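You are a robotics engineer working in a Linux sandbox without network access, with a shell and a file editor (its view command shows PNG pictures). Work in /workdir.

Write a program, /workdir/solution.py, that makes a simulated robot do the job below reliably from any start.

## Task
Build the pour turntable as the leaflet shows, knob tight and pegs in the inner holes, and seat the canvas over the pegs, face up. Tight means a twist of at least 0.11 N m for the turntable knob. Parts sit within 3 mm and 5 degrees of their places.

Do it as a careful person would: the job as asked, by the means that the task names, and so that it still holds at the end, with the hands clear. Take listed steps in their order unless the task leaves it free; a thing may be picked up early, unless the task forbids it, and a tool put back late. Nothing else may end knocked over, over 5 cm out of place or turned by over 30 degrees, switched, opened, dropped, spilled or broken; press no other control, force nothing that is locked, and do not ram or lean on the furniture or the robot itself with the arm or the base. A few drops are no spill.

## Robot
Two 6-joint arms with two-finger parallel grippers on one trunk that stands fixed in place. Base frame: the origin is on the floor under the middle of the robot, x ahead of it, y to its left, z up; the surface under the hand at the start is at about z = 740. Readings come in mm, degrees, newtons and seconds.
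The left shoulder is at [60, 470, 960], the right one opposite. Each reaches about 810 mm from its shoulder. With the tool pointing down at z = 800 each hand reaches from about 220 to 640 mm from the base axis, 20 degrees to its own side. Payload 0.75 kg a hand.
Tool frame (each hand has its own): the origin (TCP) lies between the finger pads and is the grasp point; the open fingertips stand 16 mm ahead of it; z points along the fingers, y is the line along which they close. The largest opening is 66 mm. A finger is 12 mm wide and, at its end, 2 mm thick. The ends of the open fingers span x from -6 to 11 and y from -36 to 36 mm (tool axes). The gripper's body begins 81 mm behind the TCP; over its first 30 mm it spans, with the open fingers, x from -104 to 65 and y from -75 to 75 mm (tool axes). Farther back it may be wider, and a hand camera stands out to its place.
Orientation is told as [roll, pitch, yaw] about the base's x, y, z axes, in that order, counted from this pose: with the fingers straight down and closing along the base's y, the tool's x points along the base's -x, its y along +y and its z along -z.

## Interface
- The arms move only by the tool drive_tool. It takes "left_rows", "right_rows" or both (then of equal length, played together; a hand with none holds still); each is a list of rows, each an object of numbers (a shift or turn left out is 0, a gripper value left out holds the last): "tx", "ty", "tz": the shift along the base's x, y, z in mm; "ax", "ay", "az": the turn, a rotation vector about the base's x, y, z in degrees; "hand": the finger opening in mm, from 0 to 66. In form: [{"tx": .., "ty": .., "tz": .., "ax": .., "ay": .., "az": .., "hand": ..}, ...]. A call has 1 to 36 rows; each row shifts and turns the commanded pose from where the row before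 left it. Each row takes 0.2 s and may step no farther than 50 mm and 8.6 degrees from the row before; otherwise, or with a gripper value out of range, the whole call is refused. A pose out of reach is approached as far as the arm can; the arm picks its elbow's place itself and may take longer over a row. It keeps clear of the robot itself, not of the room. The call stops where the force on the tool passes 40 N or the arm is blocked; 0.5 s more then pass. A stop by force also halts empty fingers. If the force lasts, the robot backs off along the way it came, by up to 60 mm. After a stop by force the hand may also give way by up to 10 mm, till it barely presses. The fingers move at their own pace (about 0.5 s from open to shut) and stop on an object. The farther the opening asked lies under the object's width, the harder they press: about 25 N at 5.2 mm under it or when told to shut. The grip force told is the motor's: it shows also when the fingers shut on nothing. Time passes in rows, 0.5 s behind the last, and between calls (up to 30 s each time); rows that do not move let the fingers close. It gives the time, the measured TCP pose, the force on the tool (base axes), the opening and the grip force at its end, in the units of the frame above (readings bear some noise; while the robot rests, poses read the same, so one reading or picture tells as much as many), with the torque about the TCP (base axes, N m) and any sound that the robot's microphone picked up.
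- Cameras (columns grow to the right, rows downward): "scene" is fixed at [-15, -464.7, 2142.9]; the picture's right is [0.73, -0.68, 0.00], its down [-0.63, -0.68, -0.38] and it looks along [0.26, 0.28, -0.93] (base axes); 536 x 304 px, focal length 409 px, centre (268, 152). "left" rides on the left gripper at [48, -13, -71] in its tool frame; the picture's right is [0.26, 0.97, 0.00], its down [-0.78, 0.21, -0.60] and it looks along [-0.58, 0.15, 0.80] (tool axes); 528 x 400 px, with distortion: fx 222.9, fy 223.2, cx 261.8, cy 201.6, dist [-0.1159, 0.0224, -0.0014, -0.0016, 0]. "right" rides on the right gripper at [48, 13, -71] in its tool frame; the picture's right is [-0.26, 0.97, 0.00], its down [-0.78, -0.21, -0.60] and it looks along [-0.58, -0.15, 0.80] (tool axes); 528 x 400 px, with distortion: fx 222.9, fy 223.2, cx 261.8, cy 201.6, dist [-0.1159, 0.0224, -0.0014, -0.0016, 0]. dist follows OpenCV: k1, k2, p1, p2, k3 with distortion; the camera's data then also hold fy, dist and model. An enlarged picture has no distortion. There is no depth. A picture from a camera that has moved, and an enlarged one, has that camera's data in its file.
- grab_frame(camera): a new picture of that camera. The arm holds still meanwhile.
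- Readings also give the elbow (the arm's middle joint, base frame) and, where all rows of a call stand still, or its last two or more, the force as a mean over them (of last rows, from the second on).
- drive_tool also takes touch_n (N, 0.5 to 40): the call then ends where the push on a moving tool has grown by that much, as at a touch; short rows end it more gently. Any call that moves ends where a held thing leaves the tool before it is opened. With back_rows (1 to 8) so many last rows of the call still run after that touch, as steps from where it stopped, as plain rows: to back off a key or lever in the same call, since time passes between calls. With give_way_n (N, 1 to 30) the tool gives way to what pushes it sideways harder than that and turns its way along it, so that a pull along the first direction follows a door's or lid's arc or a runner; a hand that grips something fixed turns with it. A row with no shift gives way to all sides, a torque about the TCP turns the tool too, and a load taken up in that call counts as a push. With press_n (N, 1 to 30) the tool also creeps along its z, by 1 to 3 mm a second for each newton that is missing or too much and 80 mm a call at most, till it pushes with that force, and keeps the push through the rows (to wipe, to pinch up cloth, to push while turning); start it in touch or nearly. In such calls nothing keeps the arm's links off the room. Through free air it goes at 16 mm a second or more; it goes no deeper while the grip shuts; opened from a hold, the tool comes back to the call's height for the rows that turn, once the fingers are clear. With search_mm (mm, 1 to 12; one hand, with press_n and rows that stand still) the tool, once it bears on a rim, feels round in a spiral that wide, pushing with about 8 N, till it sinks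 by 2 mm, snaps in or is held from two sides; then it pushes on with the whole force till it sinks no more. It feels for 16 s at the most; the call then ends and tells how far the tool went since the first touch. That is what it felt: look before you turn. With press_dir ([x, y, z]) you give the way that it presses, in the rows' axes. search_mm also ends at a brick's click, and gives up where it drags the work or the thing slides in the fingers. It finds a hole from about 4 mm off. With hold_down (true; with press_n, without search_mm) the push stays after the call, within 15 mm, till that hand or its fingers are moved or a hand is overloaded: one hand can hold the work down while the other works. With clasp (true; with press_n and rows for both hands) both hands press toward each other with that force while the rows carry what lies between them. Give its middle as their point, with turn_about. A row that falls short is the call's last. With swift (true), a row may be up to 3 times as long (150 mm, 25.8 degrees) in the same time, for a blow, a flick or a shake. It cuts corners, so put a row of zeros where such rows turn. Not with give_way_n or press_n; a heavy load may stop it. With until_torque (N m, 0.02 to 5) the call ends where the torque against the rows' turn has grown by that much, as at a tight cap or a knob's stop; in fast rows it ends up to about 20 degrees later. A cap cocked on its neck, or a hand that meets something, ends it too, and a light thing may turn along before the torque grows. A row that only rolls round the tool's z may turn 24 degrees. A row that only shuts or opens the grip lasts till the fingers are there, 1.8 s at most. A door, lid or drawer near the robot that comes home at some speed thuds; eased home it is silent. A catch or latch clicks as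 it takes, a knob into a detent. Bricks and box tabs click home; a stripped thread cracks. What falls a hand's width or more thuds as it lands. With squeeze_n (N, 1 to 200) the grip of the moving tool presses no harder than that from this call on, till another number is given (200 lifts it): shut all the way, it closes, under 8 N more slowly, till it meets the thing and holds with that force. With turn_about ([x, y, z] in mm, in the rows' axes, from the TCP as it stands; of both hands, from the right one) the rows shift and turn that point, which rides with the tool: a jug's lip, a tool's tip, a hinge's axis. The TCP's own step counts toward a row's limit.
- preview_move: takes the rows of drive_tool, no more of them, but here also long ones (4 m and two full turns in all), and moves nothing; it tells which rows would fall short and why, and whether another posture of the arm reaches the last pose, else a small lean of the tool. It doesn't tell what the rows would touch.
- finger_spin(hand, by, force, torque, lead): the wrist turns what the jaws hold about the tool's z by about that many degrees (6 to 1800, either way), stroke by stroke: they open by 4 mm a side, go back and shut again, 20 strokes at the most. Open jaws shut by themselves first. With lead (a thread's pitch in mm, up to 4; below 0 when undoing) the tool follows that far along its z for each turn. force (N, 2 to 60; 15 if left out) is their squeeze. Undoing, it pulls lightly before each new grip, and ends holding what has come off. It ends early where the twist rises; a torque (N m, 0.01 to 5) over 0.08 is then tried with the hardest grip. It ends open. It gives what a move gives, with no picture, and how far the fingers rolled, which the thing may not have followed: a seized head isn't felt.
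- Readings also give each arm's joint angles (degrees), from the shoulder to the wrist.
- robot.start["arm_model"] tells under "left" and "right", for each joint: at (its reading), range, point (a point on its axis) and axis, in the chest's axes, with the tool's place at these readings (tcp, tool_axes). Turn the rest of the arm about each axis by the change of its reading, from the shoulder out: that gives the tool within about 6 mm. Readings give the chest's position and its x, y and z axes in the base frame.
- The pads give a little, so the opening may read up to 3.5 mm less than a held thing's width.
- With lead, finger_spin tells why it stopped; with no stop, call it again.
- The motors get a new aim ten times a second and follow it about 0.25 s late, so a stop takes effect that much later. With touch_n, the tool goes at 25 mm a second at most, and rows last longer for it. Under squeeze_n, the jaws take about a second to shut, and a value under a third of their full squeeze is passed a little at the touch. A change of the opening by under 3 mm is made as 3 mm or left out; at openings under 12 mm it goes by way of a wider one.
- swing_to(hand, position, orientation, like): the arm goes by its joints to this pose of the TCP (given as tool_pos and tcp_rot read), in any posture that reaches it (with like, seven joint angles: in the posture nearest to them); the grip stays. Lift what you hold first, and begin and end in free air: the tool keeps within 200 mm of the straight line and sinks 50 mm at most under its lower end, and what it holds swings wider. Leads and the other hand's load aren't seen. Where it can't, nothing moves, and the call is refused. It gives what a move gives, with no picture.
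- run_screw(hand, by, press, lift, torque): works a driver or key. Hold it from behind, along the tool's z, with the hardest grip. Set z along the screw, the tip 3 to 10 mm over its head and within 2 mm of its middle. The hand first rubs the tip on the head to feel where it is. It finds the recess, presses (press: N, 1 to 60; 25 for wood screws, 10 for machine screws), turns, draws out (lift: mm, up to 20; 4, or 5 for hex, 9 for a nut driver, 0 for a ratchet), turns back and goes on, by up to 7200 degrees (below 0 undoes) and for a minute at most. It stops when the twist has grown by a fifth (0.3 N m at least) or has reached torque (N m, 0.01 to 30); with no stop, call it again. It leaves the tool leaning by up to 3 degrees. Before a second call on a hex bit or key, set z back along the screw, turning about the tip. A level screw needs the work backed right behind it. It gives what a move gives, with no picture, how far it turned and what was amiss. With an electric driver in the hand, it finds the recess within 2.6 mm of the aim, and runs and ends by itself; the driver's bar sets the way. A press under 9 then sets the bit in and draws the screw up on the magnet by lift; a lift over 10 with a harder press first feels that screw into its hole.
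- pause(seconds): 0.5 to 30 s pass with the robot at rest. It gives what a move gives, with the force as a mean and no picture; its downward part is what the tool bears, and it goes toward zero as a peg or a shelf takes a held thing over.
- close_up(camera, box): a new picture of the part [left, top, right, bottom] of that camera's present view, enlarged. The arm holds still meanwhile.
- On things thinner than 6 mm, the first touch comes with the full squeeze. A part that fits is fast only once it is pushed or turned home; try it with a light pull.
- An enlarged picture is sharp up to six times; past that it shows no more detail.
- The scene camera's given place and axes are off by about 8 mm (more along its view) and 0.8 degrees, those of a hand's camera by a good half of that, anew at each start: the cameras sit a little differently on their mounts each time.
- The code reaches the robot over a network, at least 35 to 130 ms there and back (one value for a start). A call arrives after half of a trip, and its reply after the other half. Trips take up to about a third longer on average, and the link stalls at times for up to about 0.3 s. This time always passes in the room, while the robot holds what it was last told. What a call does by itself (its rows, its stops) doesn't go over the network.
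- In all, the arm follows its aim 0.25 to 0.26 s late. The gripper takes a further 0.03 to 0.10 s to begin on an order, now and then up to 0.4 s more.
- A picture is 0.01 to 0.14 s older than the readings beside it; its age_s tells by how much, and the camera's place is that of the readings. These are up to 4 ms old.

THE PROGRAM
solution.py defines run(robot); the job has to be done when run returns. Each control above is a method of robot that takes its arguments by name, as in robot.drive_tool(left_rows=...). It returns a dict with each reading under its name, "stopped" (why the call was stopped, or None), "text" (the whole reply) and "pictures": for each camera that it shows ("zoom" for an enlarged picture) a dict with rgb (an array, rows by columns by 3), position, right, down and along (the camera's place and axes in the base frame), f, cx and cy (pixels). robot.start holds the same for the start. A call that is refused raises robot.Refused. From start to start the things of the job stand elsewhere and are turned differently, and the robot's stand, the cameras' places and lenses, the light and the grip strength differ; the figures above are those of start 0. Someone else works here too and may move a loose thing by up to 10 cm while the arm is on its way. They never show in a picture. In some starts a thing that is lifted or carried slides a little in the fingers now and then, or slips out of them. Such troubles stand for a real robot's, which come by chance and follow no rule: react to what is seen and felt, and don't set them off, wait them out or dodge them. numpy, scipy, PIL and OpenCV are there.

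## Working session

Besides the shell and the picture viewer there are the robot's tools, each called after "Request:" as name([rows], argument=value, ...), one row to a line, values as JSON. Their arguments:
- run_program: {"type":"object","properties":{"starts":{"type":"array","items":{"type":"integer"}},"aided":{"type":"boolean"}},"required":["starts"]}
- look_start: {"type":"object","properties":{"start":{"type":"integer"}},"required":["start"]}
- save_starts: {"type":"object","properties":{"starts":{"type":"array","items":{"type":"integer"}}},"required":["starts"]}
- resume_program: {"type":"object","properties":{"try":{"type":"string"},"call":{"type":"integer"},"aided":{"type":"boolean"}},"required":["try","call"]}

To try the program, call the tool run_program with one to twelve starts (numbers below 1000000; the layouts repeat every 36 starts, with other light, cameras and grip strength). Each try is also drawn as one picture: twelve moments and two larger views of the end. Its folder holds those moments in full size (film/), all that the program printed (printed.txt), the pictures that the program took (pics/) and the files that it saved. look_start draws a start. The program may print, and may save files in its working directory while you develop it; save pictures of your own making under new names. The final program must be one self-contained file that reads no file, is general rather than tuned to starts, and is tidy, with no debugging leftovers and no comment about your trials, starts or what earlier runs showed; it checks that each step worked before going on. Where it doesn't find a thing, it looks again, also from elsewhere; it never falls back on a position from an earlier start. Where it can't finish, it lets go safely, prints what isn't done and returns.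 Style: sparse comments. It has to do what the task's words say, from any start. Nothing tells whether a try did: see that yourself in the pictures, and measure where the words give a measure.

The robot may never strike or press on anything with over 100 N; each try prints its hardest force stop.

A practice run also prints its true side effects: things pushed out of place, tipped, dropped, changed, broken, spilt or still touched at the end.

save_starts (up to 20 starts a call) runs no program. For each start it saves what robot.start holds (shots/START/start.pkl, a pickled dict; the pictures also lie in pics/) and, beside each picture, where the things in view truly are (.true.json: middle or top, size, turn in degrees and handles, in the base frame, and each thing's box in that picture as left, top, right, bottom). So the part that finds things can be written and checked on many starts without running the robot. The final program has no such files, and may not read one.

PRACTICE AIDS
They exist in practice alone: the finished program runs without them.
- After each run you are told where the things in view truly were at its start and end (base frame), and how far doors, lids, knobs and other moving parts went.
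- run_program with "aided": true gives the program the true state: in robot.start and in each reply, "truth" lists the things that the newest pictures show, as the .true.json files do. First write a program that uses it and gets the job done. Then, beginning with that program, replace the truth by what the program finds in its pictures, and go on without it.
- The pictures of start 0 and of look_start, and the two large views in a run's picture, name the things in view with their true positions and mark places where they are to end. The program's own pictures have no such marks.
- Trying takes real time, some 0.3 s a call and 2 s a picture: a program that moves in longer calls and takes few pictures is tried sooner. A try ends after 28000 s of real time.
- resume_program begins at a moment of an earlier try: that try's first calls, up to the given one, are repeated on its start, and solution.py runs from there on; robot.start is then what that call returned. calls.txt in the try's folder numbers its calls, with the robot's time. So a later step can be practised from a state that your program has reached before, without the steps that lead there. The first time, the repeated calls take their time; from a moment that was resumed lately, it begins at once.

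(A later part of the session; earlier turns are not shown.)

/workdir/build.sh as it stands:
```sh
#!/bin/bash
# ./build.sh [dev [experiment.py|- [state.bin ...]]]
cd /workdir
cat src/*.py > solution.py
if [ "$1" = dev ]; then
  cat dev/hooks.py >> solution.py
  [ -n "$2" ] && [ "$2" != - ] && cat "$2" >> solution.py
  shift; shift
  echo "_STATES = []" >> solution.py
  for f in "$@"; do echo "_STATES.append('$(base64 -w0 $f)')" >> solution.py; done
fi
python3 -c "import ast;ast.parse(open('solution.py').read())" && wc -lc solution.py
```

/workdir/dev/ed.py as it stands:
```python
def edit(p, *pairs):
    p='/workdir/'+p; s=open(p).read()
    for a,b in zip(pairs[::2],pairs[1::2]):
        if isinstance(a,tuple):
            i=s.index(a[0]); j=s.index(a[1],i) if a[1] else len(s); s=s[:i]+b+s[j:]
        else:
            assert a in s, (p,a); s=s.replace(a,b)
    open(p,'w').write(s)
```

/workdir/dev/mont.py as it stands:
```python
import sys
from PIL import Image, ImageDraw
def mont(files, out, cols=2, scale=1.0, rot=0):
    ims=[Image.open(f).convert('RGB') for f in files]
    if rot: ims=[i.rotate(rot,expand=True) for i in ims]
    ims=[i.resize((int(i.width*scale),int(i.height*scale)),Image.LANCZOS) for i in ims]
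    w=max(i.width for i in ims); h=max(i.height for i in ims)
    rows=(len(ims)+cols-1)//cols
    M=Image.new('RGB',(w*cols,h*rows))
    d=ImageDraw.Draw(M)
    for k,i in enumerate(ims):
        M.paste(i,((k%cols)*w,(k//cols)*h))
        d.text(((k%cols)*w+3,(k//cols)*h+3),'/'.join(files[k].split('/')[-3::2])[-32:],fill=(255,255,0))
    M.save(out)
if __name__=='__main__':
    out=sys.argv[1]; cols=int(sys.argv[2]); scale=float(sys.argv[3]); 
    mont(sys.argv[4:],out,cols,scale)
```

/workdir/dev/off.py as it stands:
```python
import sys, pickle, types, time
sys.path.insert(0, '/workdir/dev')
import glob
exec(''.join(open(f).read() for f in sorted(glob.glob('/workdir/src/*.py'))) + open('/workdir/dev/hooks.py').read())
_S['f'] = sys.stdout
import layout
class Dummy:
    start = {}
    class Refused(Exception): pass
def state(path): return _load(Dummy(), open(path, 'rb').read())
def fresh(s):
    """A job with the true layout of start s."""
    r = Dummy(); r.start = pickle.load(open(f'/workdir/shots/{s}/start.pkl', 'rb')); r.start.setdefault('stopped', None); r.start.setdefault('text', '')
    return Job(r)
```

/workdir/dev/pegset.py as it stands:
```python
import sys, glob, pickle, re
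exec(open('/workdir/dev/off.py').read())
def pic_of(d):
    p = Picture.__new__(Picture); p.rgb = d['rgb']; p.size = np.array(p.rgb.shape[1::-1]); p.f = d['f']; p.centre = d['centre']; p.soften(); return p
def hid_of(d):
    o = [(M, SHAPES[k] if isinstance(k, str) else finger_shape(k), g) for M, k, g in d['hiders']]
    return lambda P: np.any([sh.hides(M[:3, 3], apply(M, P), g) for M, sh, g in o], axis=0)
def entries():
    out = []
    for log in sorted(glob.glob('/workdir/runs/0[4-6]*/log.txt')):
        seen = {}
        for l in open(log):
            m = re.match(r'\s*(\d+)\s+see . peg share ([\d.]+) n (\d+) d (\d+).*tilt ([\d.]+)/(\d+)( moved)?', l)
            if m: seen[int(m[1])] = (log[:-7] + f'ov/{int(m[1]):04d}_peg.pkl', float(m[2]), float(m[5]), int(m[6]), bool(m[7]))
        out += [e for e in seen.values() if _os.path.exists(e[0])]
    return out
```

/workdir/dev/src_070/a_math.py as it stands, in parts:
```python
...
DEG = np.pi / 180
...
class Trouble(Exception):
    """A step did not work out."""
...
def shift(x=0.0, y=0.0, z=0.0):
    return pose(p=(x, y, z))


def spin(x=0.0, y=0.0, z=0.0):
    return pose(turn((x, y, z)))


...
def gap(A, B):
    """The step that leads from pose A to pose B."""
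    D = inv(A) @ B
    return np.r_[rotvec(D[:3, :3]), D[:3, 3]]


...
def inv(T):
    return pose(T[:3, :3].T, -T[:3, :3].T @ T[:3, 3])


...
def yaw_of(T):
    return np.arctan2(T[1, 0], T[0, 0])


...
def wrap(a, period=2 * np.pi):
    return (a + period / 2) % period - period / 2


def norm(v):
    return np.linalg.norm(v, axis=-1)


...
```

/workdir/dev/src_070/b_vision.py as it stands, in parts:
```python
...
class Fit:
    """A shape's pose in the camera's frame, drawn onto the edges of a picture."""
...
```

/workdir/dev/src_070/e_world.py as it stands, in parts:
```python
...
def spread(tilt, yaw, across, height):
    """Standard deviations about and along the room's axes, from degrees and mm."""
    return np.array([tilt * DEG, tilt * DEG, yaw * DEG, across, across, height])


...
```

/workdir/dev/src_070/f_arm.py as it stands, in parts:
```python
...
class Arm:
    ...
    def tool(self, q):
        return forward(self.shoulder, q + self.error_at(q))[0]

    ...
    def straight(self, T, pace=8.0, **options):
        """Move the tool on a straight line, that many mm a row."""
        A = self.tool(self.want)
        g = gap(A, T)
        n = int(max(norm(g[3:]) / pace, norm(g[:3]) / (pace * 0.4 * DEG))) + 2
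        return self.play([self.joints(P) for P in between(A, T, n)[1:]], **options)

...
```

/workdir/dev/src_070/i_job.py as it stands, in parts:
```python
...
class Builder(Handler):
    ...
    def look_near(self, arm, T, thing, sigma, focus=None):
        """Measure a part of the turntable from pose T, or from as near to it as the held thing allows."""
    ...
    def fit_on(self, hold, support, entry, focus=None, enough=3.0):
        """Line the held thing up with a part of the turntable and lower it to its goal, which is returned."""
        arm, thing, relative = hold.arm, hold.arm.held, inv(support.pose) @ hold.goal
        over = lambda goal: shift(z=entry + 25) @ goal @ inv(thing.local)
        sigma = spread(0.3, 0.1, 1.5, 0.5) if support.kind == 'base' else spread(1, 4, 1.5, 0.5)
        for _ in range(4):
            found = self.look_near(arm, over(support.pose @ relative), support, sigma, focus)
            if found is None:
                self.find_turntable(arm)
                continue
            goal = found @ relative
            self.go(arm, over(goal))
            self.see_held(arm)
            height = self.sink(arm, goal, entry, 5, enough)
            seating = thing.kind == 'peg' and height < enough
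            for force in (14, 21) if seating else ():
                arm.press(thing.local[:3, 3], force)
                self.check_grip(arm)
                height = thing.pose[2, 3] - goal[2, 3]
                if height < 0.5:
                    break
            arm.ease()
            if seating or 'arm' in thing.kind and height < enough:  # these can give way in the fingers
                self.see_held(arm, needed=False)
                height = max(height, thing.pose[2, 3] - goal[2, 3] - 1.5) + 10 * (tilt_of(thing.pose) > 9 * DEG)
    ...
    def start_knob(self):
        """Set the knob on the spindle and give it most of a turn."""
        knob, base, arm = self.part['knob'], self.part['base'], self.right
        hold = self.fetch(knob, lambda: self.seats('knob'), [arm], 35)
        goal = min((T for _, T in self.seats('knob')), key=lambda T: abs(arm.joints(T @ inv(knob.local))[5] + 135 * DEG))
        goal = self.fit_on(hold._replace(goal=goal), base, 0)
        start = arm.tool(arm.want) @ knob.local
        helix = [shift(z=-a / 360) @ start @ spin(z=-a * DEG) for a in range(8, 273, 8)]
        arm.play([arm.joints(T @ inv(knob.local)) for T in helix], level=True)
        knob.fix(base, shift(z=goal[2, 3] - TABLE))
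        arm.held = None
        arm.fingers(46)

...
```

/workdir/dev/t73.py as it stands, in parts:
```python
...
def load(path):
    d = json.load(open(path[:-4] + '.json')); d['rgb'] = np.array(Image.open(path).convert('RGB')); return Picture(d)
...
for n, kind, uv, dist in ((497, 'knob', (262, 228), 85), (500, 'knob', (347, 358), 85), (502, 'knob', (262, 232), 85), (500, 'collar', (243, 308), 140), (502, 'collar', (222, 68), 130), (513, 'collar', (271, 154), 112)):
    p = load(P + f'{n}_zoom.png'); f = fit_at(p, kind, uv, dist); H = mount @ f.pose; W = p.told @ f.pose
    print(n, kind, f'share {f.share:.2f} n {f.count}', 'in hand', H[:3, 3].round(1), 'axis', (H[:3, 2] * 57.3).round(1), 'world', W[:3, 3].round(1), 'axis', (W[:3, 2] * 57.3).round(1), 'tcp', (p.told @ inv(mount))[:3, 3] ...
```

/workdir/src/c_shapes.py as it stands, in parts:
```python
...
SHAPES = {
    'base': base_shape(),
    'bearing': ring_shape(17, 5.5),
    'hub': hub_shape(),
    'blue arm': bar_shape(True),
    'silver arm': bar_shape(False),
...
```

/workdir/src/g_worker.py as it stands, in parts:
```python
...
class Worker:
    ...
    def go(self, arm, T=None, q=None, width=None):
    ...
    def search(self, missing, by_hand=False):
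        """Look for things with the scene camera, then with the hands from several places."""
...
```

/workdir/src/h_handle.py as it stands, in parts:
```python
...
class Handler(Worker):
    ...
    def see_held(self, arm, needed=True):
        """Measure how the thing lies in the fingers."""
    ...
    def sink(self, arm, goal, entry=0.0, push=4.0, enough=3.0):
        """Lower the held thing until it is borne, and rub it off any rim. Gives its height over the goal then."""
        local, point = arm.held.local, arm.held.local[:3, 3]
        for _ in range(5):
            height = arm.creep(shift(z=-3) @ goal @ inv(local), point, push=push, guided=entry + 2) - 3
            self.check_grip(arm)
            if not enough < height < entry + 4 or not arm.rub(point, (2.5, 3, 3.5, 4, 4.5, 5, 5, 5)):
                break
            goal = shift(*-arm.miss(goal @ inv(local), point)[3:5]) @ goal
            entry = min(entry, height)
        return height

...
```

```bash
cd /workdir && python3 - <<'E'
import glob,re,numpy as np
big=[];tot=[]
for log in sorted(glob.glob('runs/0[4-6]*/log.txt')):
    L=open(log).read().split('\n'); acc=np.zeros(6)
    for i,l in enumerate(L):
        if 'take width' in l: acc=np.zeros(6)
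        m=re.search(r'see r knob.*moved \[(.*)\]',l)
        if m:
            v=np.array(m[1].split(),float); acc+=v
            if 'creep' in L[i+1] and any('twist' in x for x in L[i+2:i+9]):
                tot.append((np.hypot(*acc[:2]), np.hypot(*v[:2]), np.linalg.norm(v[3:]), log[5:-8], acc.round(1).tolist(), L[i+1].strip()[9:].strip()))
print(len(tot), np.percentile([t[0] for t in tot],[25,50,75,90,95]).round(1))
for t in sorted(tot)[-12:]: print(round(t[0],1), round(t[1],1), round(t[2],1), *t[3:])
# all held kinds: last change before the descent against the number of steps and the entry error
rows=[]
for log in sorted(glob.glob('runs/06*/log.txt')):
    L=open(log).read().split('\n')
    for i,l in enumerate(L[:-1]):
        m=re.search(r'see . (\w+(?: arm)?) share.*moved \[(.*)\]',l); c=re.search(r'creep -> (\S+) n (\d+) entry: lat (.*) ang (\S+)',L[i+1])
        if m and c:
            v=np.array(m[2].split(),float); rows.append((m[1],np.linalg.norm(v[:2]),np.linalg.norm(v[3:]),float(c[1]),int(c[2]),float(c[3].split()[-1]),float(c[4])))
for lo,hi in ((0,1),(1,2),(2,4),(4,90)):
    r=[x for x in rows if lo<=x[1]<hi]; print(lo,hi,len(r),'lat',np.percentile([x[5] for x in r],[50,90,100]).round(1),'ang',np.percentile([x[6] for x in r],[50,90,100]).round(1),'stuck',np.mean([x[3]>6.5 for x in r]).round(2))
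E
```

```text
82 [0.2 0.4 0.6 0.9 1.1]
0.9 0.1 0.3 069_start179 [-0.3, -0.8, 0.0, -1.2, -0.6, 1.8] p -> 4.6 n 10 entry: lat 0.7 0.7 0.8 ang 0.2 F0 2.1 after: maxlat 0.8 maxFxy 4.9 maxF 0.0 end F 3.0 1.4 8.6
0.9 0.1 0.2 068_start1022 [-0.1, -0.9, 0.0, -0.4, 0.1, 2.5] p -> 4.4 n 10 entry: lat 1.9 1.6 1.9 ang 0.2 F0 2.2 after: maxlat 1.9 maxFxy 1.9 maxF 0.0 end F 0.7 3.7 10.7
0.9 0.2 0.0 069_start1053 [0.9, 0.1, 0.0, -1.1, -1.2, 3.2] p -> 3.2 n 11 entry: lat 0.9 0.7 1.2 ang 0.5 F0 2.3 after: maxlat 1.2 maxFxy 4.3 maxF 0.0 end F 2.3 2.8 10.3
0.9 0.6 0.3 050_start119 [-0.2, -0.9, 0.0, -1.2, -1.1, 2.1] p -> 3.6 n 10 entry: lat 0.9 1.9 0.9 ang 0.4 F0 1.9 after: maxlat 0.9 maxFxy 5.7 maxF 0.0 end F 1.8 2.6 11.2
0.9 0.6 1.0 050_start44 [0.9, -0.3, 0.0, -0.3, -1.1, 2.2] p -> 3.7 n 11 entry: lat 0.9 1.4 1.6 ang 0.2 F0 2.0 after: maxlat 1.6 maxFxy 2.1 maxF 0.0 end F 2.7 3.4 8.7
1.0 0.2 0.5 053_start167 [-0.9, -0.4, 0.0, -1.0, 0.7, 2.6] p -> 2.2 n 12 entry: lat 0.8 0.7 0.6 ang 0.3 F0 2.2 after: maxlat 0.6 maxFxy 2.8 maxF 0.0 end F 2.3 4.5 7.4
1.1 1.0 0.7 061_start61 [-0.4, -1.0, 0.0, 0.9, -0.1, 1.0] p -> 5.1 n 10 entry: lat 0.1 0.3 0.7 ang 0.1 F0 2.2 after: maxlat 0.7 maxFxy 1.5 maxF 0.0 end F 2.5 2.1 9.8
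1.1 0.7 0.6 068_start1053 [-0.1, -1.1, 0.0, -0.3, 0.1, 2.9] p -> 3.7 n 8 entry: lat 0.3 0.3 0.7 ang 0.2 F0 1.5 after: maxlat 0.7 maxFxy 13.5 maxF 0.0 end F 1.5 1.5 9.5
1.2 1.4 2.0 069_start186 [-1.1, -0.4, 0.0, 1.0, -2.1, 0.3] p -> 3.2 n 9 entry: lat 0.6 1.0 0.8 ang 0.5 F0 1.8 after: maxlat 0.8 maxFxy 5.8 maxF 0.0 end F 1.6 1.8 7.8
2.0 3.2 1.8 068_start1074 [-1.2, 1.6, 0.0, -1.5, -0.5, 1.8] p -> 3.7 n 11 entry: lat 0.7 0.3 0.5 ang 0.3 F0 2.1 after: maxlat 0.5 maxFxy 1.7 maxF 0.0 end F 2.3 1.8 12.6
3.6 3.1 1.8 053_start145 [1.9, -3.0, 0.0, -0.1, 0.3, -0.5] p -> 4.3 n 6 entry: lat 1.0 1.0 1.0 ang 0.5 F0 1.6 after: maxlat 1.0 maxFxy 3.2 maxF 0.0 end F 5.9 3.5 6.3
4.8 4.6 5.0 050_start118 [-0.3, -4.8, 0.0, 1.1, 0.3, -2.9] p -> 4.3 n 5 entry: lat 1.4 1.4 1.4 ang 0.7 F0 3.5 after: maxlat 1.4 maxFxy 5.2 maxF 0.0 end F 3.5 8.1 10.1
0 1 431 lat [0.7 1.5 4.4] ang [0.3 0.4 1. ] stuck 0.25
1 2 22 lat [0.8 1.4 1.5] ang [0.3 0.5 0.7] stuck 0.27
2 4 10 lat [0.8 1.7 1.8] ang [0.2 0.4 0.6] stuck 0.3
4 90 3 lat [1.  4.5 5.4] ang [0.4 2.2 2.6] stuck 0.33
```

```bash
cd /workdir && python3 - <<'E'
exec(open('/workdir/dev/ed.py').read())
edit('src/i_job.py', """        for _ in range(4):
            found = self.look_near(""", """        for _ in range(5):
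            found = self.look_near(""", """            goal = found @ relative
            self.go(arm, over(goal))
            self.see_held(arm)
""", """            goal = found @ relative
            aimed = over(goal)
            self.go(arm, aimed)
            self.see_held(arm)
            if norm(gap(aimed, over(goal))[:3]) > 3 * DEG:  # it has slid in the fingers
                continue
""", """        goal = self.fit_on(hold._replace(goal=goal), base, 0)
""", """        goal = self.fit_on(hold._replace(goal=goal), base, 0)
        self.see_held(arm, needed=False)
        if -knob.local[2, 2] < np.cos(3 * DEG):  # only a turn about the wrist's own axis is true enough for the thread
            arm.straight(shift(z=30) @ arm.tool(arm.want), 5)
            raise Trouble('the knob has tilted in the fingers')
""")
E
python3 - <<'E'
L=[l.split() for l in open('/workdir/runs/070_start200/calls.txt')]
print(len(L), L[-1])
E
ls runs/070_start200/pics | grep png | tr '\n' ' ' | sed 's/_zoom.png//g'
```

```text
1936 ['1936', '2571.2', 's', 'drive_tool']
000_left.png 000_right.png 000_scene.png 007 008 009 010 013 015 018 020 022 025 028 032 035 038 040 043 046 049 052 053 054 055 058 079 082 083 085 1000 1002 1005 102 1049 1051 1053 105 107 1095 1097 1099 1143 1145 1147 1190 1193 1208 1210 1225 1227 1230 1271 1273 1275 1318 1320 1322 1351 1354 1356 1373 1376 1378 1379 1407 1408 1411 1414 1415 1434 1436 1452 1454 1456 1484 1487 1489 1504 1506 1508 1525 1536 1544 1552 1560 1566 1573 1587 1591 1592 1594 160 1610 1613 1615 162 1647 1650 1651 1655 1671 1673 1675 1709 1712 1713 1761 1762 1767 1788 178 1791 179 1806 1808 1810 182 1841 1845 1846 1849 184 185 1869 1871 1886 1889 1891 1920 1923 1924 1928 1948 1953 1955 1975 1976 1979 1982 1990 1998 2001 2005 242 244 248 264 265 268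 283 284 288 303 306 308 350 352 354 396 398 400 443 445 447 492 495 511 513 529 531 533 577 579 581 630 632 634 679 681 683 726 728 746 748 763 765 767 813 815 817 857 859 861 907 909 911 963 965 983 985 
```

```bash
cd /workdir && P=runs/070_start200/pics && python3 dev/mont.py dev/m.png 4 0.68 $P/{283,288,303,306,308,350,352,354,396,398,400,445,1227,1230,1273,1322}_zoom.png
```

```text
(no output)
```

View /workdir/dev/m.png

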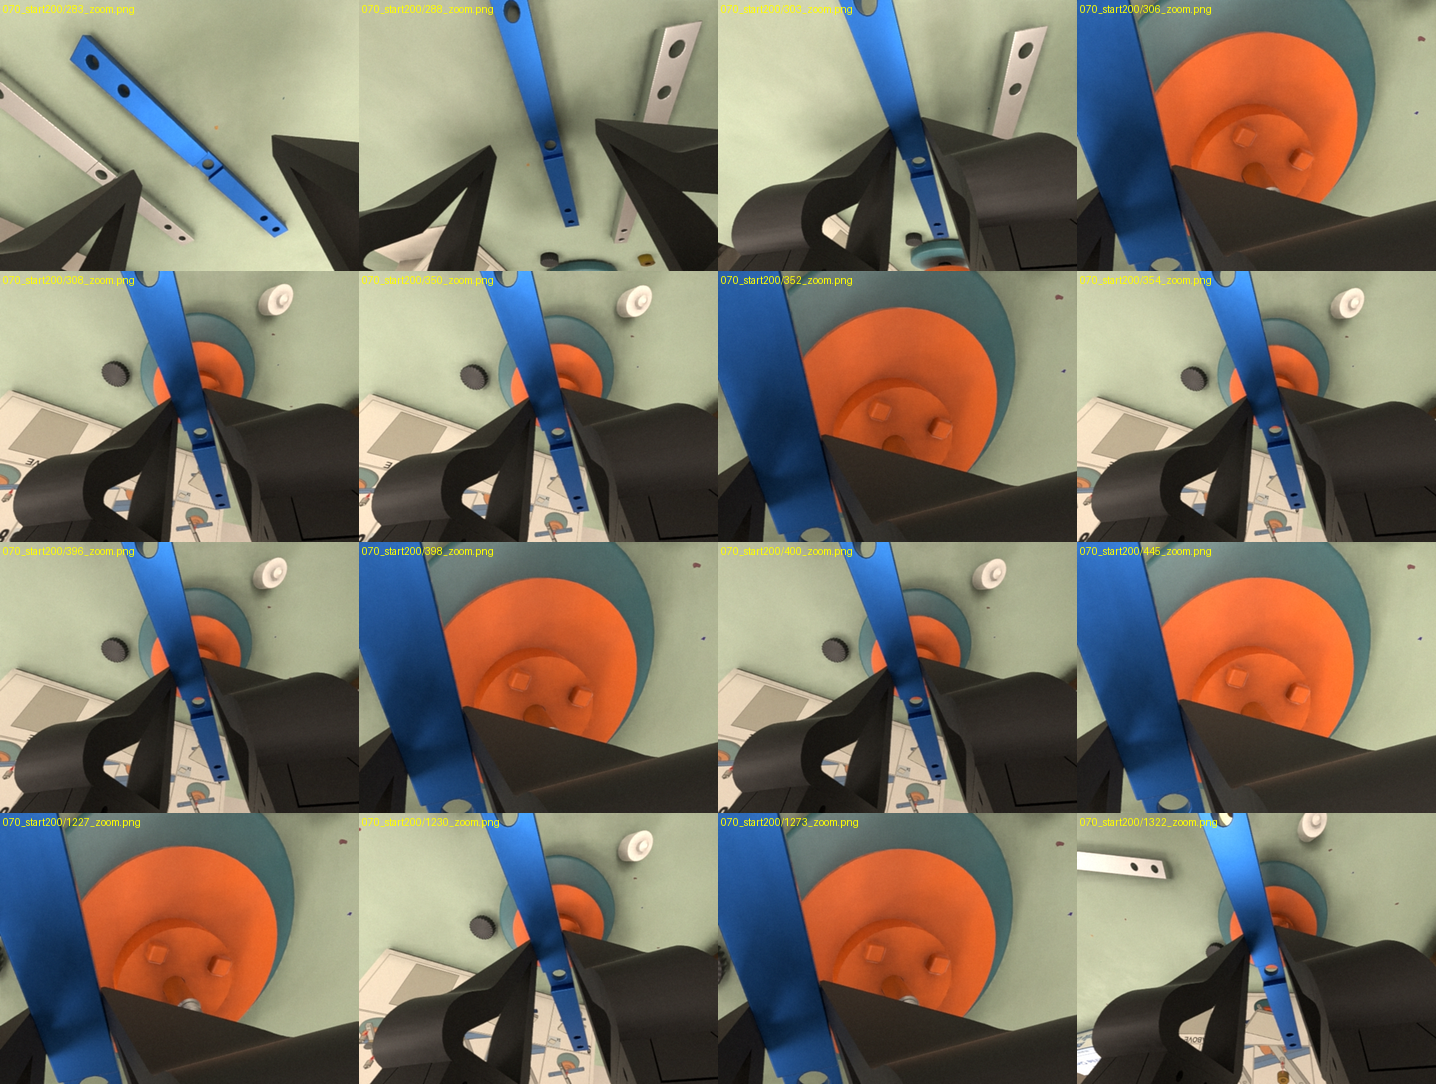

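```bash
cd /workdir && ./build.sh dev
```

```text
  2683 139619 solution.py
```

Request:
run_program(starts=[200,201,204,206], aided=true)

```text
start 200: the program ran to its end; ended at 1766 s after 1321 calls; force stops 0; side effects: none; picture: runs/072_start200/film.png
truly, at the start (base frame, mm): turntable base middle [454.0, -48.0, 790.0], turned -98.0 degrees; thrust bearing middle [427.0, -384.0, 746.0], turned 42.0 degrees; turntable hub middle [422.0, -280.0, 756.0], turned -90.0 degrees; blue turntable arm middle [239.0, -355.0, 746.0], turned -97.0 degrees; silver turntable arm middle [326.0, -348.0, 746.0], turned -97.0 degrees; brass collar middle [290.0, -124.0, 746.0], turned 94.0 degrees; canvas peg middle [334.0, 433.0, 762.0], turned 63.0 degrees; canvas peg middle [250.0, 409.0, 762.0], turned -29.0 degrees; canvas peg middle [271.0, 238.0, 762.0], turned 94.0 degrees; canvas peg middle [307.0, -42.0, 762.0], turned -49.0 degrees; class canvas middle [415.0, 260.0, 793.0], turned -90.0 degrees; turntable knob middle [466.0, -178.0, 747.0], turned 115.0 degrees; turntable leaflet middle [666.0, -113.0, 873.0], turned -91.0 degrees
truly, at the end (base frame, mm): turntable base middle [413.0, -74.0, 790.0], turned -81.0 degrees; thrust bearing middle [413.0, -74.0, 775.0], turned 67.0 degrees; turntable hub middle [414.0, -74.0, 797.0], turned 31.0 degrees; blue turntable arm middle [414.0, -74.0, 813.0], turned -57.0 degrees; silver turntable arm middle [414.0, -74.0, 813.0], turned -148.0 degrees; brass collar middle [413.0, -74.0, 825.0], turned -125.0 degrees; canvas peg middle [464.0, -152.0, 830.0], turned 3.0 degrees; canvas peg middle [336.0, -123.0, 830.0], turned -175.0 degrees; canvas peg middle [364.0, 3.0, 830.0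], turned 39.0 degrees; canvas peg middle [492.0, -25.0, 830.0], turned 19.0 degrees; class canvas middle [414.0, -74.0, 852.0], turned -103.0 degrees
Trying again: the blue arm does not go into its place.
The turntable is built and the canvas is seated.

start 201: the program ran to its end; ended at 1260 s after 927 calls; force stops 0; side effects: none; picture: runs/072_start201/film.png
truly, at the start (base frame, mm): turntable base middle [557.0, -82.0, 790.0], turned 91.0 degrees; thrust bearing middle [494.0, -532.0, 746.0], turned 70.0 degrees; turntable hub middle [545.0, -308.0, 756.0], turned -76.0 degrees; blue turntable arm middle [311.0, -428.0, 746.0], turned -89.0 degrees; silver turntable arm middle [350.0, -439.0, 746.0], turned -89.0 degrees; brass collar middle [258.0, -463.0, 746.0], turned -159.0 degrees; canvas peg middle [322.0, 336.0, 762.0], turned -178.0 degrees; canvas peg middle [346.0, 176.0, 751.0], turned 91.0 degrees; canvas peg middle [285.0, 135.0, 767.0], turned -90.0 degrees; canvas peg middle [352.0, -149.0, 762.0], turned 73.0 degrees; class canvas middle [465.0, 160.0, 793.0], turned -90.0 degrees; turntable knob middle [557.0, -538.0, 747.0], turned -116.0 degrees
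truly, at the end (base frame, mm): turntable base middle [460.0, -123.0, 790.0], turned 51.0 degrees; turntable hub middle [460.0, -122.0, 797.0], turned -48.0 degrees; blue turntable arm middle [460.0, -122.0, 813.0], turned -138.0 degrees; silver turntable arm middle [460.0, -122.0, 813.0], turned -48.0 degrees; canvas peg middle [399.0, -54.0, 830.0], turned 73.0 degrees; canvas peg middle [392.0, -184.0, 831.0], turned -6.0 degrees; canvas peg middle [529.0, -60.0, 830.0], turned -132.0 degrees; canvas peg middle [522.0, -192.0, 830.0], turned 62.0 degrees; class canvas middle [460.0, -123.0, 852.0], turned -93.0 degrees
The turntable is built and the canvas is seated.

start 204: the program ran to its end; ended at 1416 s after 1115 calls; force stops 0; side effects: none; picture: runs/072_start204/film.png
truly, at the start (base frame, mm): turntable base middle [516.0, 42.0, 790.0], turned 176.0 degrees; thrust bearing middle [594.0, -480.0, 746.0], turned 127.0 degrees; turntable hub middle [637.0, -180.0, 756.0], turned -7.0 degrees; blue turntable arm middle [390.0, -427.0, 746.0], turned 102.0 degrees; silver turntable arm middle [485.0, -263.0, 746.0], turned -96.0 degrees; brass collar middle [617.0, -290.0, 746.0], turned -43.0 degrees; canvas peg middle [434.0, 437.0, 762.0], turned -113.0 degrees; canvas peg middle [443.0, 301.0, 751.0], turned -168.0 degrees; canvas peg middle [437.0, 256.0, 751.0], turned 91.0 degrees; canvas peg middle [398.0, -42.0, 762.0], turned 80.0 degrees; class canvas middle [565.0, 260.0, 793.0], turned -90.0 degrees; turntable knob middle [713.0, -313.0, 747.0], turned 127.0 degrees
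truly, at the end (base frame, mm): turntable base middle [423.0, -50.0, 790.0], turned -174.0 degrees; turntable hub middle [423.0, -49.0, 797.0], turned 24.0 degrees; blue turntable arm middle [423.0, -49.0, 813.0], turned -65.0 degrees; silver turntable arm middle [423.0, -49.0, 813.0], turned -154.0 degrees; canvas peg middle [384.0, 35.0, 830.0], turned -177.0 degrees; canvas peg middle [506.0, -8.0, 831.0], turned -104.0 degrees; canvas peg middle [341.0, -89.0, 830.0], turned -176.0 degrees; canvas peg middle [462.0, -133.0, 830.0], turned 103.0 degrees; class canvas middle [424.0, -49.0, 852.0], turned -109.0 degrees
Trying again: the hand did not get down to the blue arm.
Trying again: the peg cannot be reached.
Trying again: the left hand cannot reach that far.
Trying again: the left hand cannot reach that far.
The turntable is built and the canvas is seated.

start 206: the program ran to its end; ended at 1244 s after 941 calls; force stops 0; side effects: none; picture: runs/072_start206/film.png
truly, at the start (base frame, mm): turntable base middle [552.0, 43.0, 790.0], turned -27.0 degrees; thrust bearing middle [557.0, -152.0, 746.0], turned 112.0 degrees; turntable hub middle [687.0, -204.0, 756.0], turned 13.0 degrees; blue turntable arm middle [319.0, -242.0, 746.0], turned -98.0 degrees; silver turntable arm middle [419.0, -354.0, 746.0], turned 94.0 degrees; brass collar middle [355.0, -54.0, 746.0], turned 53.0 degrees; canvas peg middle [368.0, 507.0, 762.0], turned -117.0 degrees; canvas peg middle [343.0, 447.0, 762.0], turned -145.0 degrees; canvas peg middle [399.0, 289.0, 751.0], turned -87.0 degrees; canvas peg middle [337.0, 89.0, 762.0], turned -165.0 degrees; class canvas middle [515.0, 310.0, 793.0], turned -90.0 degrees; turntable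 knob middle [630.0, -460.0, 747.0], turned 35.0 degrees
truly, at the end (base frame, mm): turntable base middle [444.0, -88.0, 790.0], turned -34.0 degrees; thrust bearing middle [443.0, -88.0, 775.0], turned 157.0 degrees; turntable hub middle [444.0, -88.0, 797.0], turned 123.0 degrees; blue turntable arm middle [444.0, -88.0, 813.0], turned -57.0 degrees; silver turntable arm middle [444.0, -88.0, 813.0], turned 35.0 degrees; brass collar middle [444.0, -88.0, 825.0], turned 16.0 degrees; canvas peg middle [368.0, -141.0, 830.0], turned -23.0 degrees; canvas peg middle [393.0, -11.0, 830.0], turned -39.0 degrees; canvas peg middle [519.0, -35.0, 830.0], turned -169.0 degrees; canvas peg middle [494.0, -165.0, 830.0], turned -83.0 degrees; class canvas middle [445.0, -88.0, 852.0], turned -101.0 degrees
Trying again: the collar slipped out of the fingers.
The turntable is built and the canvas is seated.
```

```bash
cd /workdir && awk '/attempt.*blue arm/{p=1} p' runs/072_start200/log.txt | head -42 | cut -c1-210; echo; grep -n -B7 -A2 "cannot reach that far" runs/072_start204/log.txt | cut -c1-230 | head -30
```

```text
 204 attempt ('blue arm',) t=274 real=265
 204  inspect blue arm
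 206   see r blue arm share 0.83 n 287 d 204 off 1.8 err [ 3.  -1.   0.8] yaw 0.7 tilt 0.3/0
 206   learn blue arm [ 241.3 -356.3  740.1] err [ 2.3 -1.3  0.1] yaw 0.7 tilt 0.1/0
 206  plan blue arm none
 206  plan blue arm right cost 2.0 lean 13 open 38 q [ 36.  18. 137.   3.  39. 131.] -> [ 406. -416.  740.] q [ 16.  31. 109.  -5.  52. 110.]
 206  move_aside blue arm
 206   plan blue arm right cost 2.0 lean 13 open 38 q [ 36.  18. 137.   3.  39. 131.] -> [ 406. -416.  740.] q [ 16.  31. 109.  -5.  52. 110.]
 209   see r blue arm share 0.85 n 233 d 155 off 1.9 err [ 2.4  0.6 -0.5] yaw 1.0 tilt 0.1/0
 209   learn blue arm [ 241.4 -354.4  739.9] err [ 2.4  0.6 -0.1] yaw 1.0 tilt 0.0/0
 221   creep -> -0.3 n 10 entry: lat 0.1 0.4 0.2 ang 0.2 F0 3.4 after: maxlat 0.5 maxFxy 1.4 maxF 0.0 end F 2.9 3.8 5.5
 222   take width 20.4
 225   see r blue arm share 0.79 n 63 d 121 off 0.6 err [2.4 0.1 1.5] yaw 0.1 tilt 1.7/7 moved [ 0.5 -1.9 -0.8  0.3 -0.4 -0.3]
 227   see r blue arm share 0.80 n 63 d 121 off 0.1 err [ 2.5 -0.1  0.9] yaw 0.5 tilt 0.5/7 moved [ 0.1  0.5  0.2 -0.1  0.   0.1]
 237   creep -> 4.7 n 10 entry: lat 1.4 1.1 0.9 ang 0.1 F0 1.2 after: maxlat 0.9 maxFxy 1.7 maxF 0.0 end F 1.4 1.2 10.8
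 239  inspect blue arm
 242   see r blue arm share 0.88 n 291 d 206 off 1.8 err [ 1.7 -0.7 -0.9] yaw 0.2 tilt 0.3/0
 242   learn blue arm [ 403.8 -416.5  739.8] err [ 1.8 -0.5 -0.2] yaw 0.2 tilt 0.0/0
 243   see r silver arm share 0.79 n 249 d 230 off 1.6 err [ 0.7 -0.5 -0.1] yaw 1.0 tilt 0.2/0
 243   learn silver arm [ 326.8 -348.4  740. ] err [ 0.8 -0.4 -0. ] yaw 1.0 tilt 0.0/0
 243  plan blue arm right cost 3.2 lean 0 open 38 q [  4.  24. 122.   3.  33. -86.] -> [419. -67. 807.] q [47. 40. 74.  3. 66. -1.]
 246  see r blue arm share 0.83 n 239 d 152 off 2.0 err [ 1.5 -2.2 -1.1] yaw 0.2 tilt 0.4/0
 246  learn blue arm [ 403.3 -418.4  739.8] err [ 1.3 -2.5 -0.2] yaw 0.2 tilt 0.1/0
 257  creep -> 0.2 n 9 entry: lat 0.5 0.5 1.0 ang 0.3 F0 2.6 after: maxlat 1.0 maxFxy 1.2 maxF 0.0 end F 2.9 2.5 2.6
 258  take width 19.4
 261  see r blue arm share 0.91 n 66 d 118 off 0.3 err [ 0.1 -1.9 -0. ] yaw 1.2 tilt 0.1/0 moved [-0.4  0.1  0.1  0.1  0.3  0.1]
 263  see r hub share 0.74 n 115 d 189 off 2.3 err [-1.1 -2.4  0.3] yaw 33.7 tilt 0.4/0
 265  see r blue arm share 0.87 n 66 d 118 off 0.2 err [-1.5 -1.6  1. ] yaw 0.8 tilt 0.2/1 moved [-0.1 -0.5  0.2 -0.   0.1  0.2]
 285  creep -> 10.5 n 20 entry: lat 0.4 0.4 0.5 ang 0.2 F0 0.7 after: maxlat 1.0 maxFxy 2.3 maxF 2.0 end F 1.0 1.5 6.0
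 301  rub False (0.2,0.2,-0.0|7) (0.1,0.0,-0.1|4) (-0.5,-0.4,-0.2|5) (-0.2,-0.2,-0.2|5) (-0.1,-0.2,-0.2|6) (-0.2,-0.1,-0.2|2) (0.3,0.4,-0.1|9) (-0.1,-0.1,-0.0|5) (-1.0,-0.3,-0.1|-0) (-0.2,-0.4,-0.2|7) (-0.6,-0.
 305  see r blue arm share 0.86 n 66 d 118 off 0.3 err [-1.8 -1.8  1.2] yaw 0.5 tilt 0.2/1 moved [-0.1 -0.5 -0.   0.1 -0.   0.3]
 307  see r hub share 0.77 n 118 d 188 off 1.6 err [-1.  -1.7  0.2] yaw 31.9 tilt 0.4/0
 309  see r blue arm share 0.87 n 66 d 118 off 0.1 err [-1.3 -1.6  1.3] yaw 1.1 tilt 0.5/1 moved [-0.1 -0.1 -0.  -0.  -0.   0.1]
 323  creep -> 27.4 n 14 entry: lat 1.1 1.0 0.7 ang 0.1 F0 0.8 after: maxlat 0.9 maxFxy 2.1 maxF 1.5 end F 1.5 2.2 7.4
 325  rub True (-0.2,-0.2,-0.1|8) (-1.1,-0.7,-1.4|-0)
 332  creep -> 10.2 n 7 entry: lat 0.3 ang 0.3 F0 1.3 after: maxlat 0.6 maxFxy 2.1 maxF 2.0 end F 0.2 0.5 5.9
 348  rub False (0.2,0.1,-0.0|5) (0.1,-0.0,-0.0|3) (-0.2,-0.3,-0.1|8) (-0.1,-0.1,-0.1|6) (-0.3,-0.4,-0.1|-0) (0.6,0.8,-0.0|11) (0.6,0.8,-0.1|5) (-0.5,-0.4,-0.1|1) (-0.6,-0.1,-0.0|2) (-0.2,-0.3,-0.2|5) (-0.4,-0.
 350  see r blue arm share 0.89 n 66 d 118 off 0.4 err [-1.2 -1.8  1.2] yaw 0.7 tilt 1.0/2 moved [-0.1  0.5  0.1  0.   0.  -0.4]
 352  see r hub share 0.76 n 120 d 189 off 1.2 err [-0.6 -1.6  0.4] yaw 31.2 tilt 0.4/0
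 354  see r blue arm share 0.88 n 66 d 118 off 0.1 err [-1.5 -2.2  1.2] yaw 0.4 tilt 0.6/1 moved [ 0.   0.   0.   0.   0.  -0.1]
 375  creep -> 10.4 n 21 entry: lat 0.6 0.7 0.7 ang 0.2 F0 0.6 after: maxlat 1.1 maxFxy 3.0 maxF 1.7 end F 0.0 4.6 8.4
 391  rub False (0.2,0.0,-0.1|10) (-0.1,-0.3,-0.0|4) (-0.4,-0.5,0.0|3) (-0.3,-0.5,0.0|5) (-0.2,-0.6,-0.0|3) (-0.0,-0.2,0.1|5) (0.2,0.2,-0.2|10) (-1.0,-0.8,-0.3|3) (-1.1,-0.5,-0.3|2) (-0.8,-0.6,-0.3|6) (-0.9,-0.

355- 897   see l peg share 0.85 n 51 d 97 off 1.0 err [ 1.9 -0.5 -1.1] tilt 91.0/91 moved [ 0.5 -0.  -0.  -0.2 -0.8 -0.5]
356- 899   see l silver arm share 0.88 n 95 d 137 off 3.3 err [-3.7  0.6 -1.4] yaw -0.8 tilt 0.6/0
357- 901   see l peg share 0.87 n 51 d 98 off 0.9 err [-3.6 -0.1 -0.4] tilt 1.9/1 moved [ 1.   0.4  0.1  0.1 -0.7 -0.6]
358- 920   creep -> -0.6 n 19 entry: lat 0.5 0.4 0.7 ang 0.3 F0 1.9 after: maxlat 2.6 maxFxy 8.1 maxF 4.4 end F 4.2 5.7 5.3
359- 935   creep -> 28.8 n 15 entry: lat 2.8 ang 0.5 F0 6.9 after: maxlat 8.9 maxFxy 11.8 maxF 15.5 end F 15.5 15.2 16.0
360- 940   see l peg no fit FAILED
361- 941   see l peg share 0.77 n 40 d 81 off 2.3 err [-4.   8.9 -0.1] tilt 156.9/2 moved [-155.3   -0.8    1.4   -0.6    0.4   43.1]
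362: 941   TROUBLE the left hand cannot reach that far
363- 944  swing left
364- 945  see l peg share 0.39 n 82 d 86 off 1.0 FAILED
```

```bash
cd /workdir && awk '/attempt.*hub/{p=1} /attempt.*blue arm/{p=0} p' runs/072_start200/log.txt | cut -c1-170 | tail -9; grep "see . hub" runs/072_start200/log.txt | cut -c1-110 | tail -5; echo; sed -n 362,380p runs/072_start204/log.txt | cut -c1-150; echo; grep -h "see . hub" runs/06[189]*/log.txt | python3 -c "
import sys,re,numpy as np
r=[(abs(float(m[2])),float(m[1])) for l in sys.stdin if (m:=re.search(r'share ([\d.]+).*yaw (\S+)',l))]
r=np.array(r); print(len(r), 'wrong>5:', r[r[:,0]>5].tolist()); print(np.percentile(r[r[:,0]<5,1],[0,5,25,50,75]))"
```

```text
 153  see r hub share 0.72 n 185 d 110 off 0.4 FAILED
 154  see r hub share 0.72 n 186 d 110 off 0.4 err [ 0.9 -1.2 -1.5] yaw 37.5 tilt 0.5/0 moved [-0.1  0.2  0.8 -0.2  0.1 -0.4]
 156  see r base share 0.91 n 116 d 264 off 1.5 err [ 1.6 -1.2  0.8] tilt 0.2/0
 158  see r hub share 0.68 n 187 d 110 off 0.1 FAILED
 159  see r hub share 0.71 n 184 d 110 off 0.1 err [ 0.3 -2.   0.3] yaw 36.6 tilt 0.6/0 moved [ 0.   0.1 -0.6 -0.  -0.1  0.1]
 173  creep -> 54.1 n 14 entry: lat 0.7 0.2 0.2 ang 0.1 F0 1.2 after: maxlat 0.4 maxFxy 2.2 maxF 2.5 end F 2.5 5.9 9.8
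 176  rub True (0.0,0.1,-0.0|6) (-0.0,0.0,0.0|5) (-1.3,-1.0,-3.1|1)
 197  creep -> 3.1 n 21 entry: lat 0.3 ang 0.5 F0 1.9 after: maxlat 0.9 maxFxy 2.8 maxF 2.6 end F 1.9 1.0 8.4
 204  see r hub share 0.75 n 212 d 187 off 1.1 err [ 0.1 -2.   0.5] yaw 36.9 tilt 0.2/0
 443  see r hub share 0.71 n 163 d 175 off 1.0 err [-0.5 -2.5  0.2] yaw 26.0 tilt 0.3/0
 540  see r hub share 0.76 n 131 d 187 off 1.6 err [-1.1 -1.8  0.1] yaw 25.8 tilt 0.4/0
 583  see r hub share 0.74 n 119 d 187 off 1.1 err [-0.3 -1.9  0.2] yaw 25.0 tilt 0.4/0
 639  see r hub share 0.75 n 180 d 184 off 2.6 err [-1.  -2.3  0.6] yaw 18.9 tilt 0.3/0
 684  see r hub share 0.82 n 173 d 184 off 1.3 err [-0.9 -2.   0.6] yaw 1.8 tilt 0.3/0

 941   TROUBLE the left hand cannot reach that far
 944  swing left
 945  see l peg share 0.39 n 82 d 86 off 1.0 FAILED
 946  see l peg share 0.81 n 51 d 85 off 3.2 err [ 2.2 -0.1  0.2] tilt 91.7/91 moved [155.6   0.8  -0.6   0.6  16.2  38.9]
 948  swing left
 949  see l peg share 0.90 n 51 d 96 off 0.2 err [ 1.9 -0.6 -0. ] tilt 90.8/90 moved [ 0.   0.   0.   0.1 -0.2 -0.1]
 960  creep -> 2.5 n 11 entry: lat 1.4 1.5 1.7 ang 0.7 F0 2.4 after: maxlat 1.7 maxFxy 3.4 maxF 0.0 end F 2.3 2.0 6.6
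 962  set_peg 
 962   inspect peg
 965    see l peg share 0.91 n 116 d 146 off 0.7 err [ 1.1 -1.4  0.4] tilt 90.1/90
 965    learn peg [451.  485.7 751.5] err [ 1.  -1.4  0.5] tilt 90.0/90
 965   plan peg left cost 7.5 lean 40 open 41 q [  4.  61.  58.  -4. 102.   4.] -> [512. -46. 809.] q [-36.  59.  48. -56.  49.  80.]
 965   plan peg left cost 7.4 lean 25 open 41 q [ 4. 48. 77. -4. 80.  4.] -> [499.  -0. 809.] q [-29.  57.  61. -81.  60. 112.]
 965   plan peg left cost 13.4 lean 40 open 41 q [  4.  61.  58.  -4. 102.   4.] -> [501. -93. 809.] q [-43.  60.  46. -49.  39.  63.]
 965   plan peg left cost 6.4 lean 40 open 41 q [  4.  61.  58.  -4. 102.   4.] -> [465.  33. 809.] q [-30.  50.  66. -61.  64. 105.]
 965   plan peg none
 965   plan peg left cost 5.1 lean 22 open 41 q [   9.   43.   86.  -15.   71. -164.] -> [418.  45. 809.] q [-66.  42. 103. 103.  57.  37.]
 965   plan peg left cost 9.4 lean 40 open 41 q [  2.  61.  58.  -0. 102.  -1.] -> [ 421. -141.  809.] q [-64.  58.  50.  41.  36. -61.]
 967   see l peg share 0.90 n 107 d 146 off 1.1 err [ 2.  -1.4  0.1] tilt 90.2/90

225 wrong>5: [[16.8, 0.73], [16.3, 0.74], [14.3, 0.69], [13.8, 0.71], [13.9, 0.77]]
[0.78 0.81 0.85 0.87 0.89]
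```

```bash
cd /workdir && cat > dev/t74.py <<'E'
exec(open('/workdir/dev/pegset.py').read())
out = []
for log in sorted(glob.glob('/workdir/runs/06[189]*/log.txt') + glob.glob('/workdir/runs/072*/log.txt') + glob.glob('/workdir/runs/05*/log.txt')):
    seen = {}
    for l in open(log):
        m = re.match(r'\s*(\d+)\s+see . hub share ([\d.]+) n (\d+).* yaw (\S+) tilt ([\d.]+)/(\d+)( moved)?', l)
        if m and not m[7]: seen[int(m[1])] = (log[:-7] + f'ov/{int(m[1]):04d}_hub.pkl', float(m[2]), float(m[4]))
    out += [e for e in seen.values() if _os.path.exists(e[0])]
print(len(out))
res = []
for e in out:
    d = pickle.load(open(e[0], 'rb')); T = d['pose']
    if T is None or not d.get('hiders'): continue
    p, hid = pic_of(d), hid_of(d); t = time.time()
    prior = np.diag(spread(0.5, 4, 0.5, 0.5) ** -2)
    fits = [Fit(p, SHAPES['hub'], A, A, prior, hid, 6) for A in (T @ spin(z=a * DEG) for a in range(-40, 41, 10))]
    errs = [wrap(e[2] + yaw_of(inv(T) @ f.pose) / DEG, 90) for f in fits]
    good = max([f.share for f, x in zip(fits, errs) if abs(x) < 4], default=0); bad = max([f.share for f, x in zip(fits, errs) if abs(x) >= 6])
    res.append((good - bad, e, round(good, 2), round(bad, 2), round(fits[4].share, 2)))
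print(time.time() - t, (100 * np.percentile([r[0] for r in res], [0, 1, 5, 25, 50, 100])).round())
for r in sorted(res)[:8]: print(round(r[0], 2), r[1][0][14:], r[1][1:], r[2:])
print('were wrong:')
for r in res:
    if abs(r[1][2]) > 5: print(round(r[0], 2), r[1][0][14:], r[1][1:], r[2:])
E
time python3 dev/t74.py
```

```text
343
0.15160202980041504 [-2. -0.  5.  8. 10. 20.]
-0.02 072_start200/ov/0067_hub.pkl (0.71, 31.6) (np.float64(0.89), np.float64(0.92), np.float64(0.87))
-0.02 053_start164/ov/0069_hub.pkl (0.84, 1.6) (np.float64(0.95), np.float64(0.97), np.float64(0.95))
-0.01 068_start1053/ov/0287_hub.pkl (0.9, -1.1) (np.float64(0.9), np.float64(0.91), np.float64(0.9))
-0.01 061_start28/ov/0142_hub.pkl (0.89, -3.1) (np.float64(0.93), np.float64(0.94), np.float64(0.93))
0.0 069_start179/ov/0105_hub.pkl (0.73, -16.8) (np.float64(0.99), np.float64(0.99), np.float64(0.93))
0.02 059_start65/ov/0067_hub.pkl (0.84, 2.3) (np.float64(0.83), np.float64(0.82), np.float64(0.83))
0.03 050_start126/ov/0140_hub.pkl (0.82, -1.5) (np.float64(0.82), np.float64(0.79), np.float64(0.82))
0.03 050_start126/ov/0215_hub.pkl (0.86, 0.3) (np.float64(0.85), np.float64(0.82), np.float64(0.85))
were wrong:
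0.0 069_start179/ov/0105_hub.pkl (0.73, -16.8) (np.float64(0.99), np.float64(0.99), np.float64(0.93))
0.14 069_start179/ov/0209_hub.pkl (0.74, -16.3) (np.float64(0.9), np.float64(0.77), np.float64(0.75))
0.11 069_start179/ov/0271_hub.pkl (0.77, -13.9) (np.float64(0.88), np.float64(0.77), np.float64(0.77))
-0.02 072_start200/ov/0067_hub.pkl (0.71, 31.6) (np.float64(0.89), np.float64(0.92), np.float64(0.87))
0.09 072_start200/ov/0138_hub.pkl (0.73, 36.8) (np.float64(0.86), np.float64(0.77), np.float64(0.74))
0.11 072_start200/ov/0204_hub.pkl (0.75, 36.9) (np.float64(0.89), np.float64(0.78), np.float64(0.75))
0.09 072_start200/ov/0263_hub.pkl (0.74, 33.7) (np.float64(0.86), np.float64(0.77), np.float64(0.75))
0.09 072_start200/ov/0307_hub.pkl (0.77, 31.9) (np.float64(0.88), np.float64(0.79), np.float64(0.77))
0.09 072_start200/ov/0352_hub.pkl (0.76, 31.2) (np.float64(0.88), np.float64(0.79), np.float64(0.77))
0.1 072_start200/ov/0397_hub.pkl (0.77, 25.7) (np.float64(0.88), np.float64(0.78), np.float64(0.78))
0.14 072_start200/ov/0443_hub.pkl (0.71, 26.0) (np.float64(0.85), np.float64(0.71), np.float64(0.71))
0.08 072_start200/ov/0540_hub.pkl (0.76, 25.8) (np.float64(0.87), np.float64(0.79), np.float64(0.77))
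0.09 072_start200/ov/0583_hub.pkl (0.74, 25.0) (np.float64(0.85), np.float64(0.76), np.float64(0.74))
0.11 072_start200/ov/0639_hub.pkl (0.75, 18.9) (np.float64(0.86), np.float64(0.76), np.float64(0.76))
real	0m57.507s
user	0m55.407s
sys	0m0.459s
```

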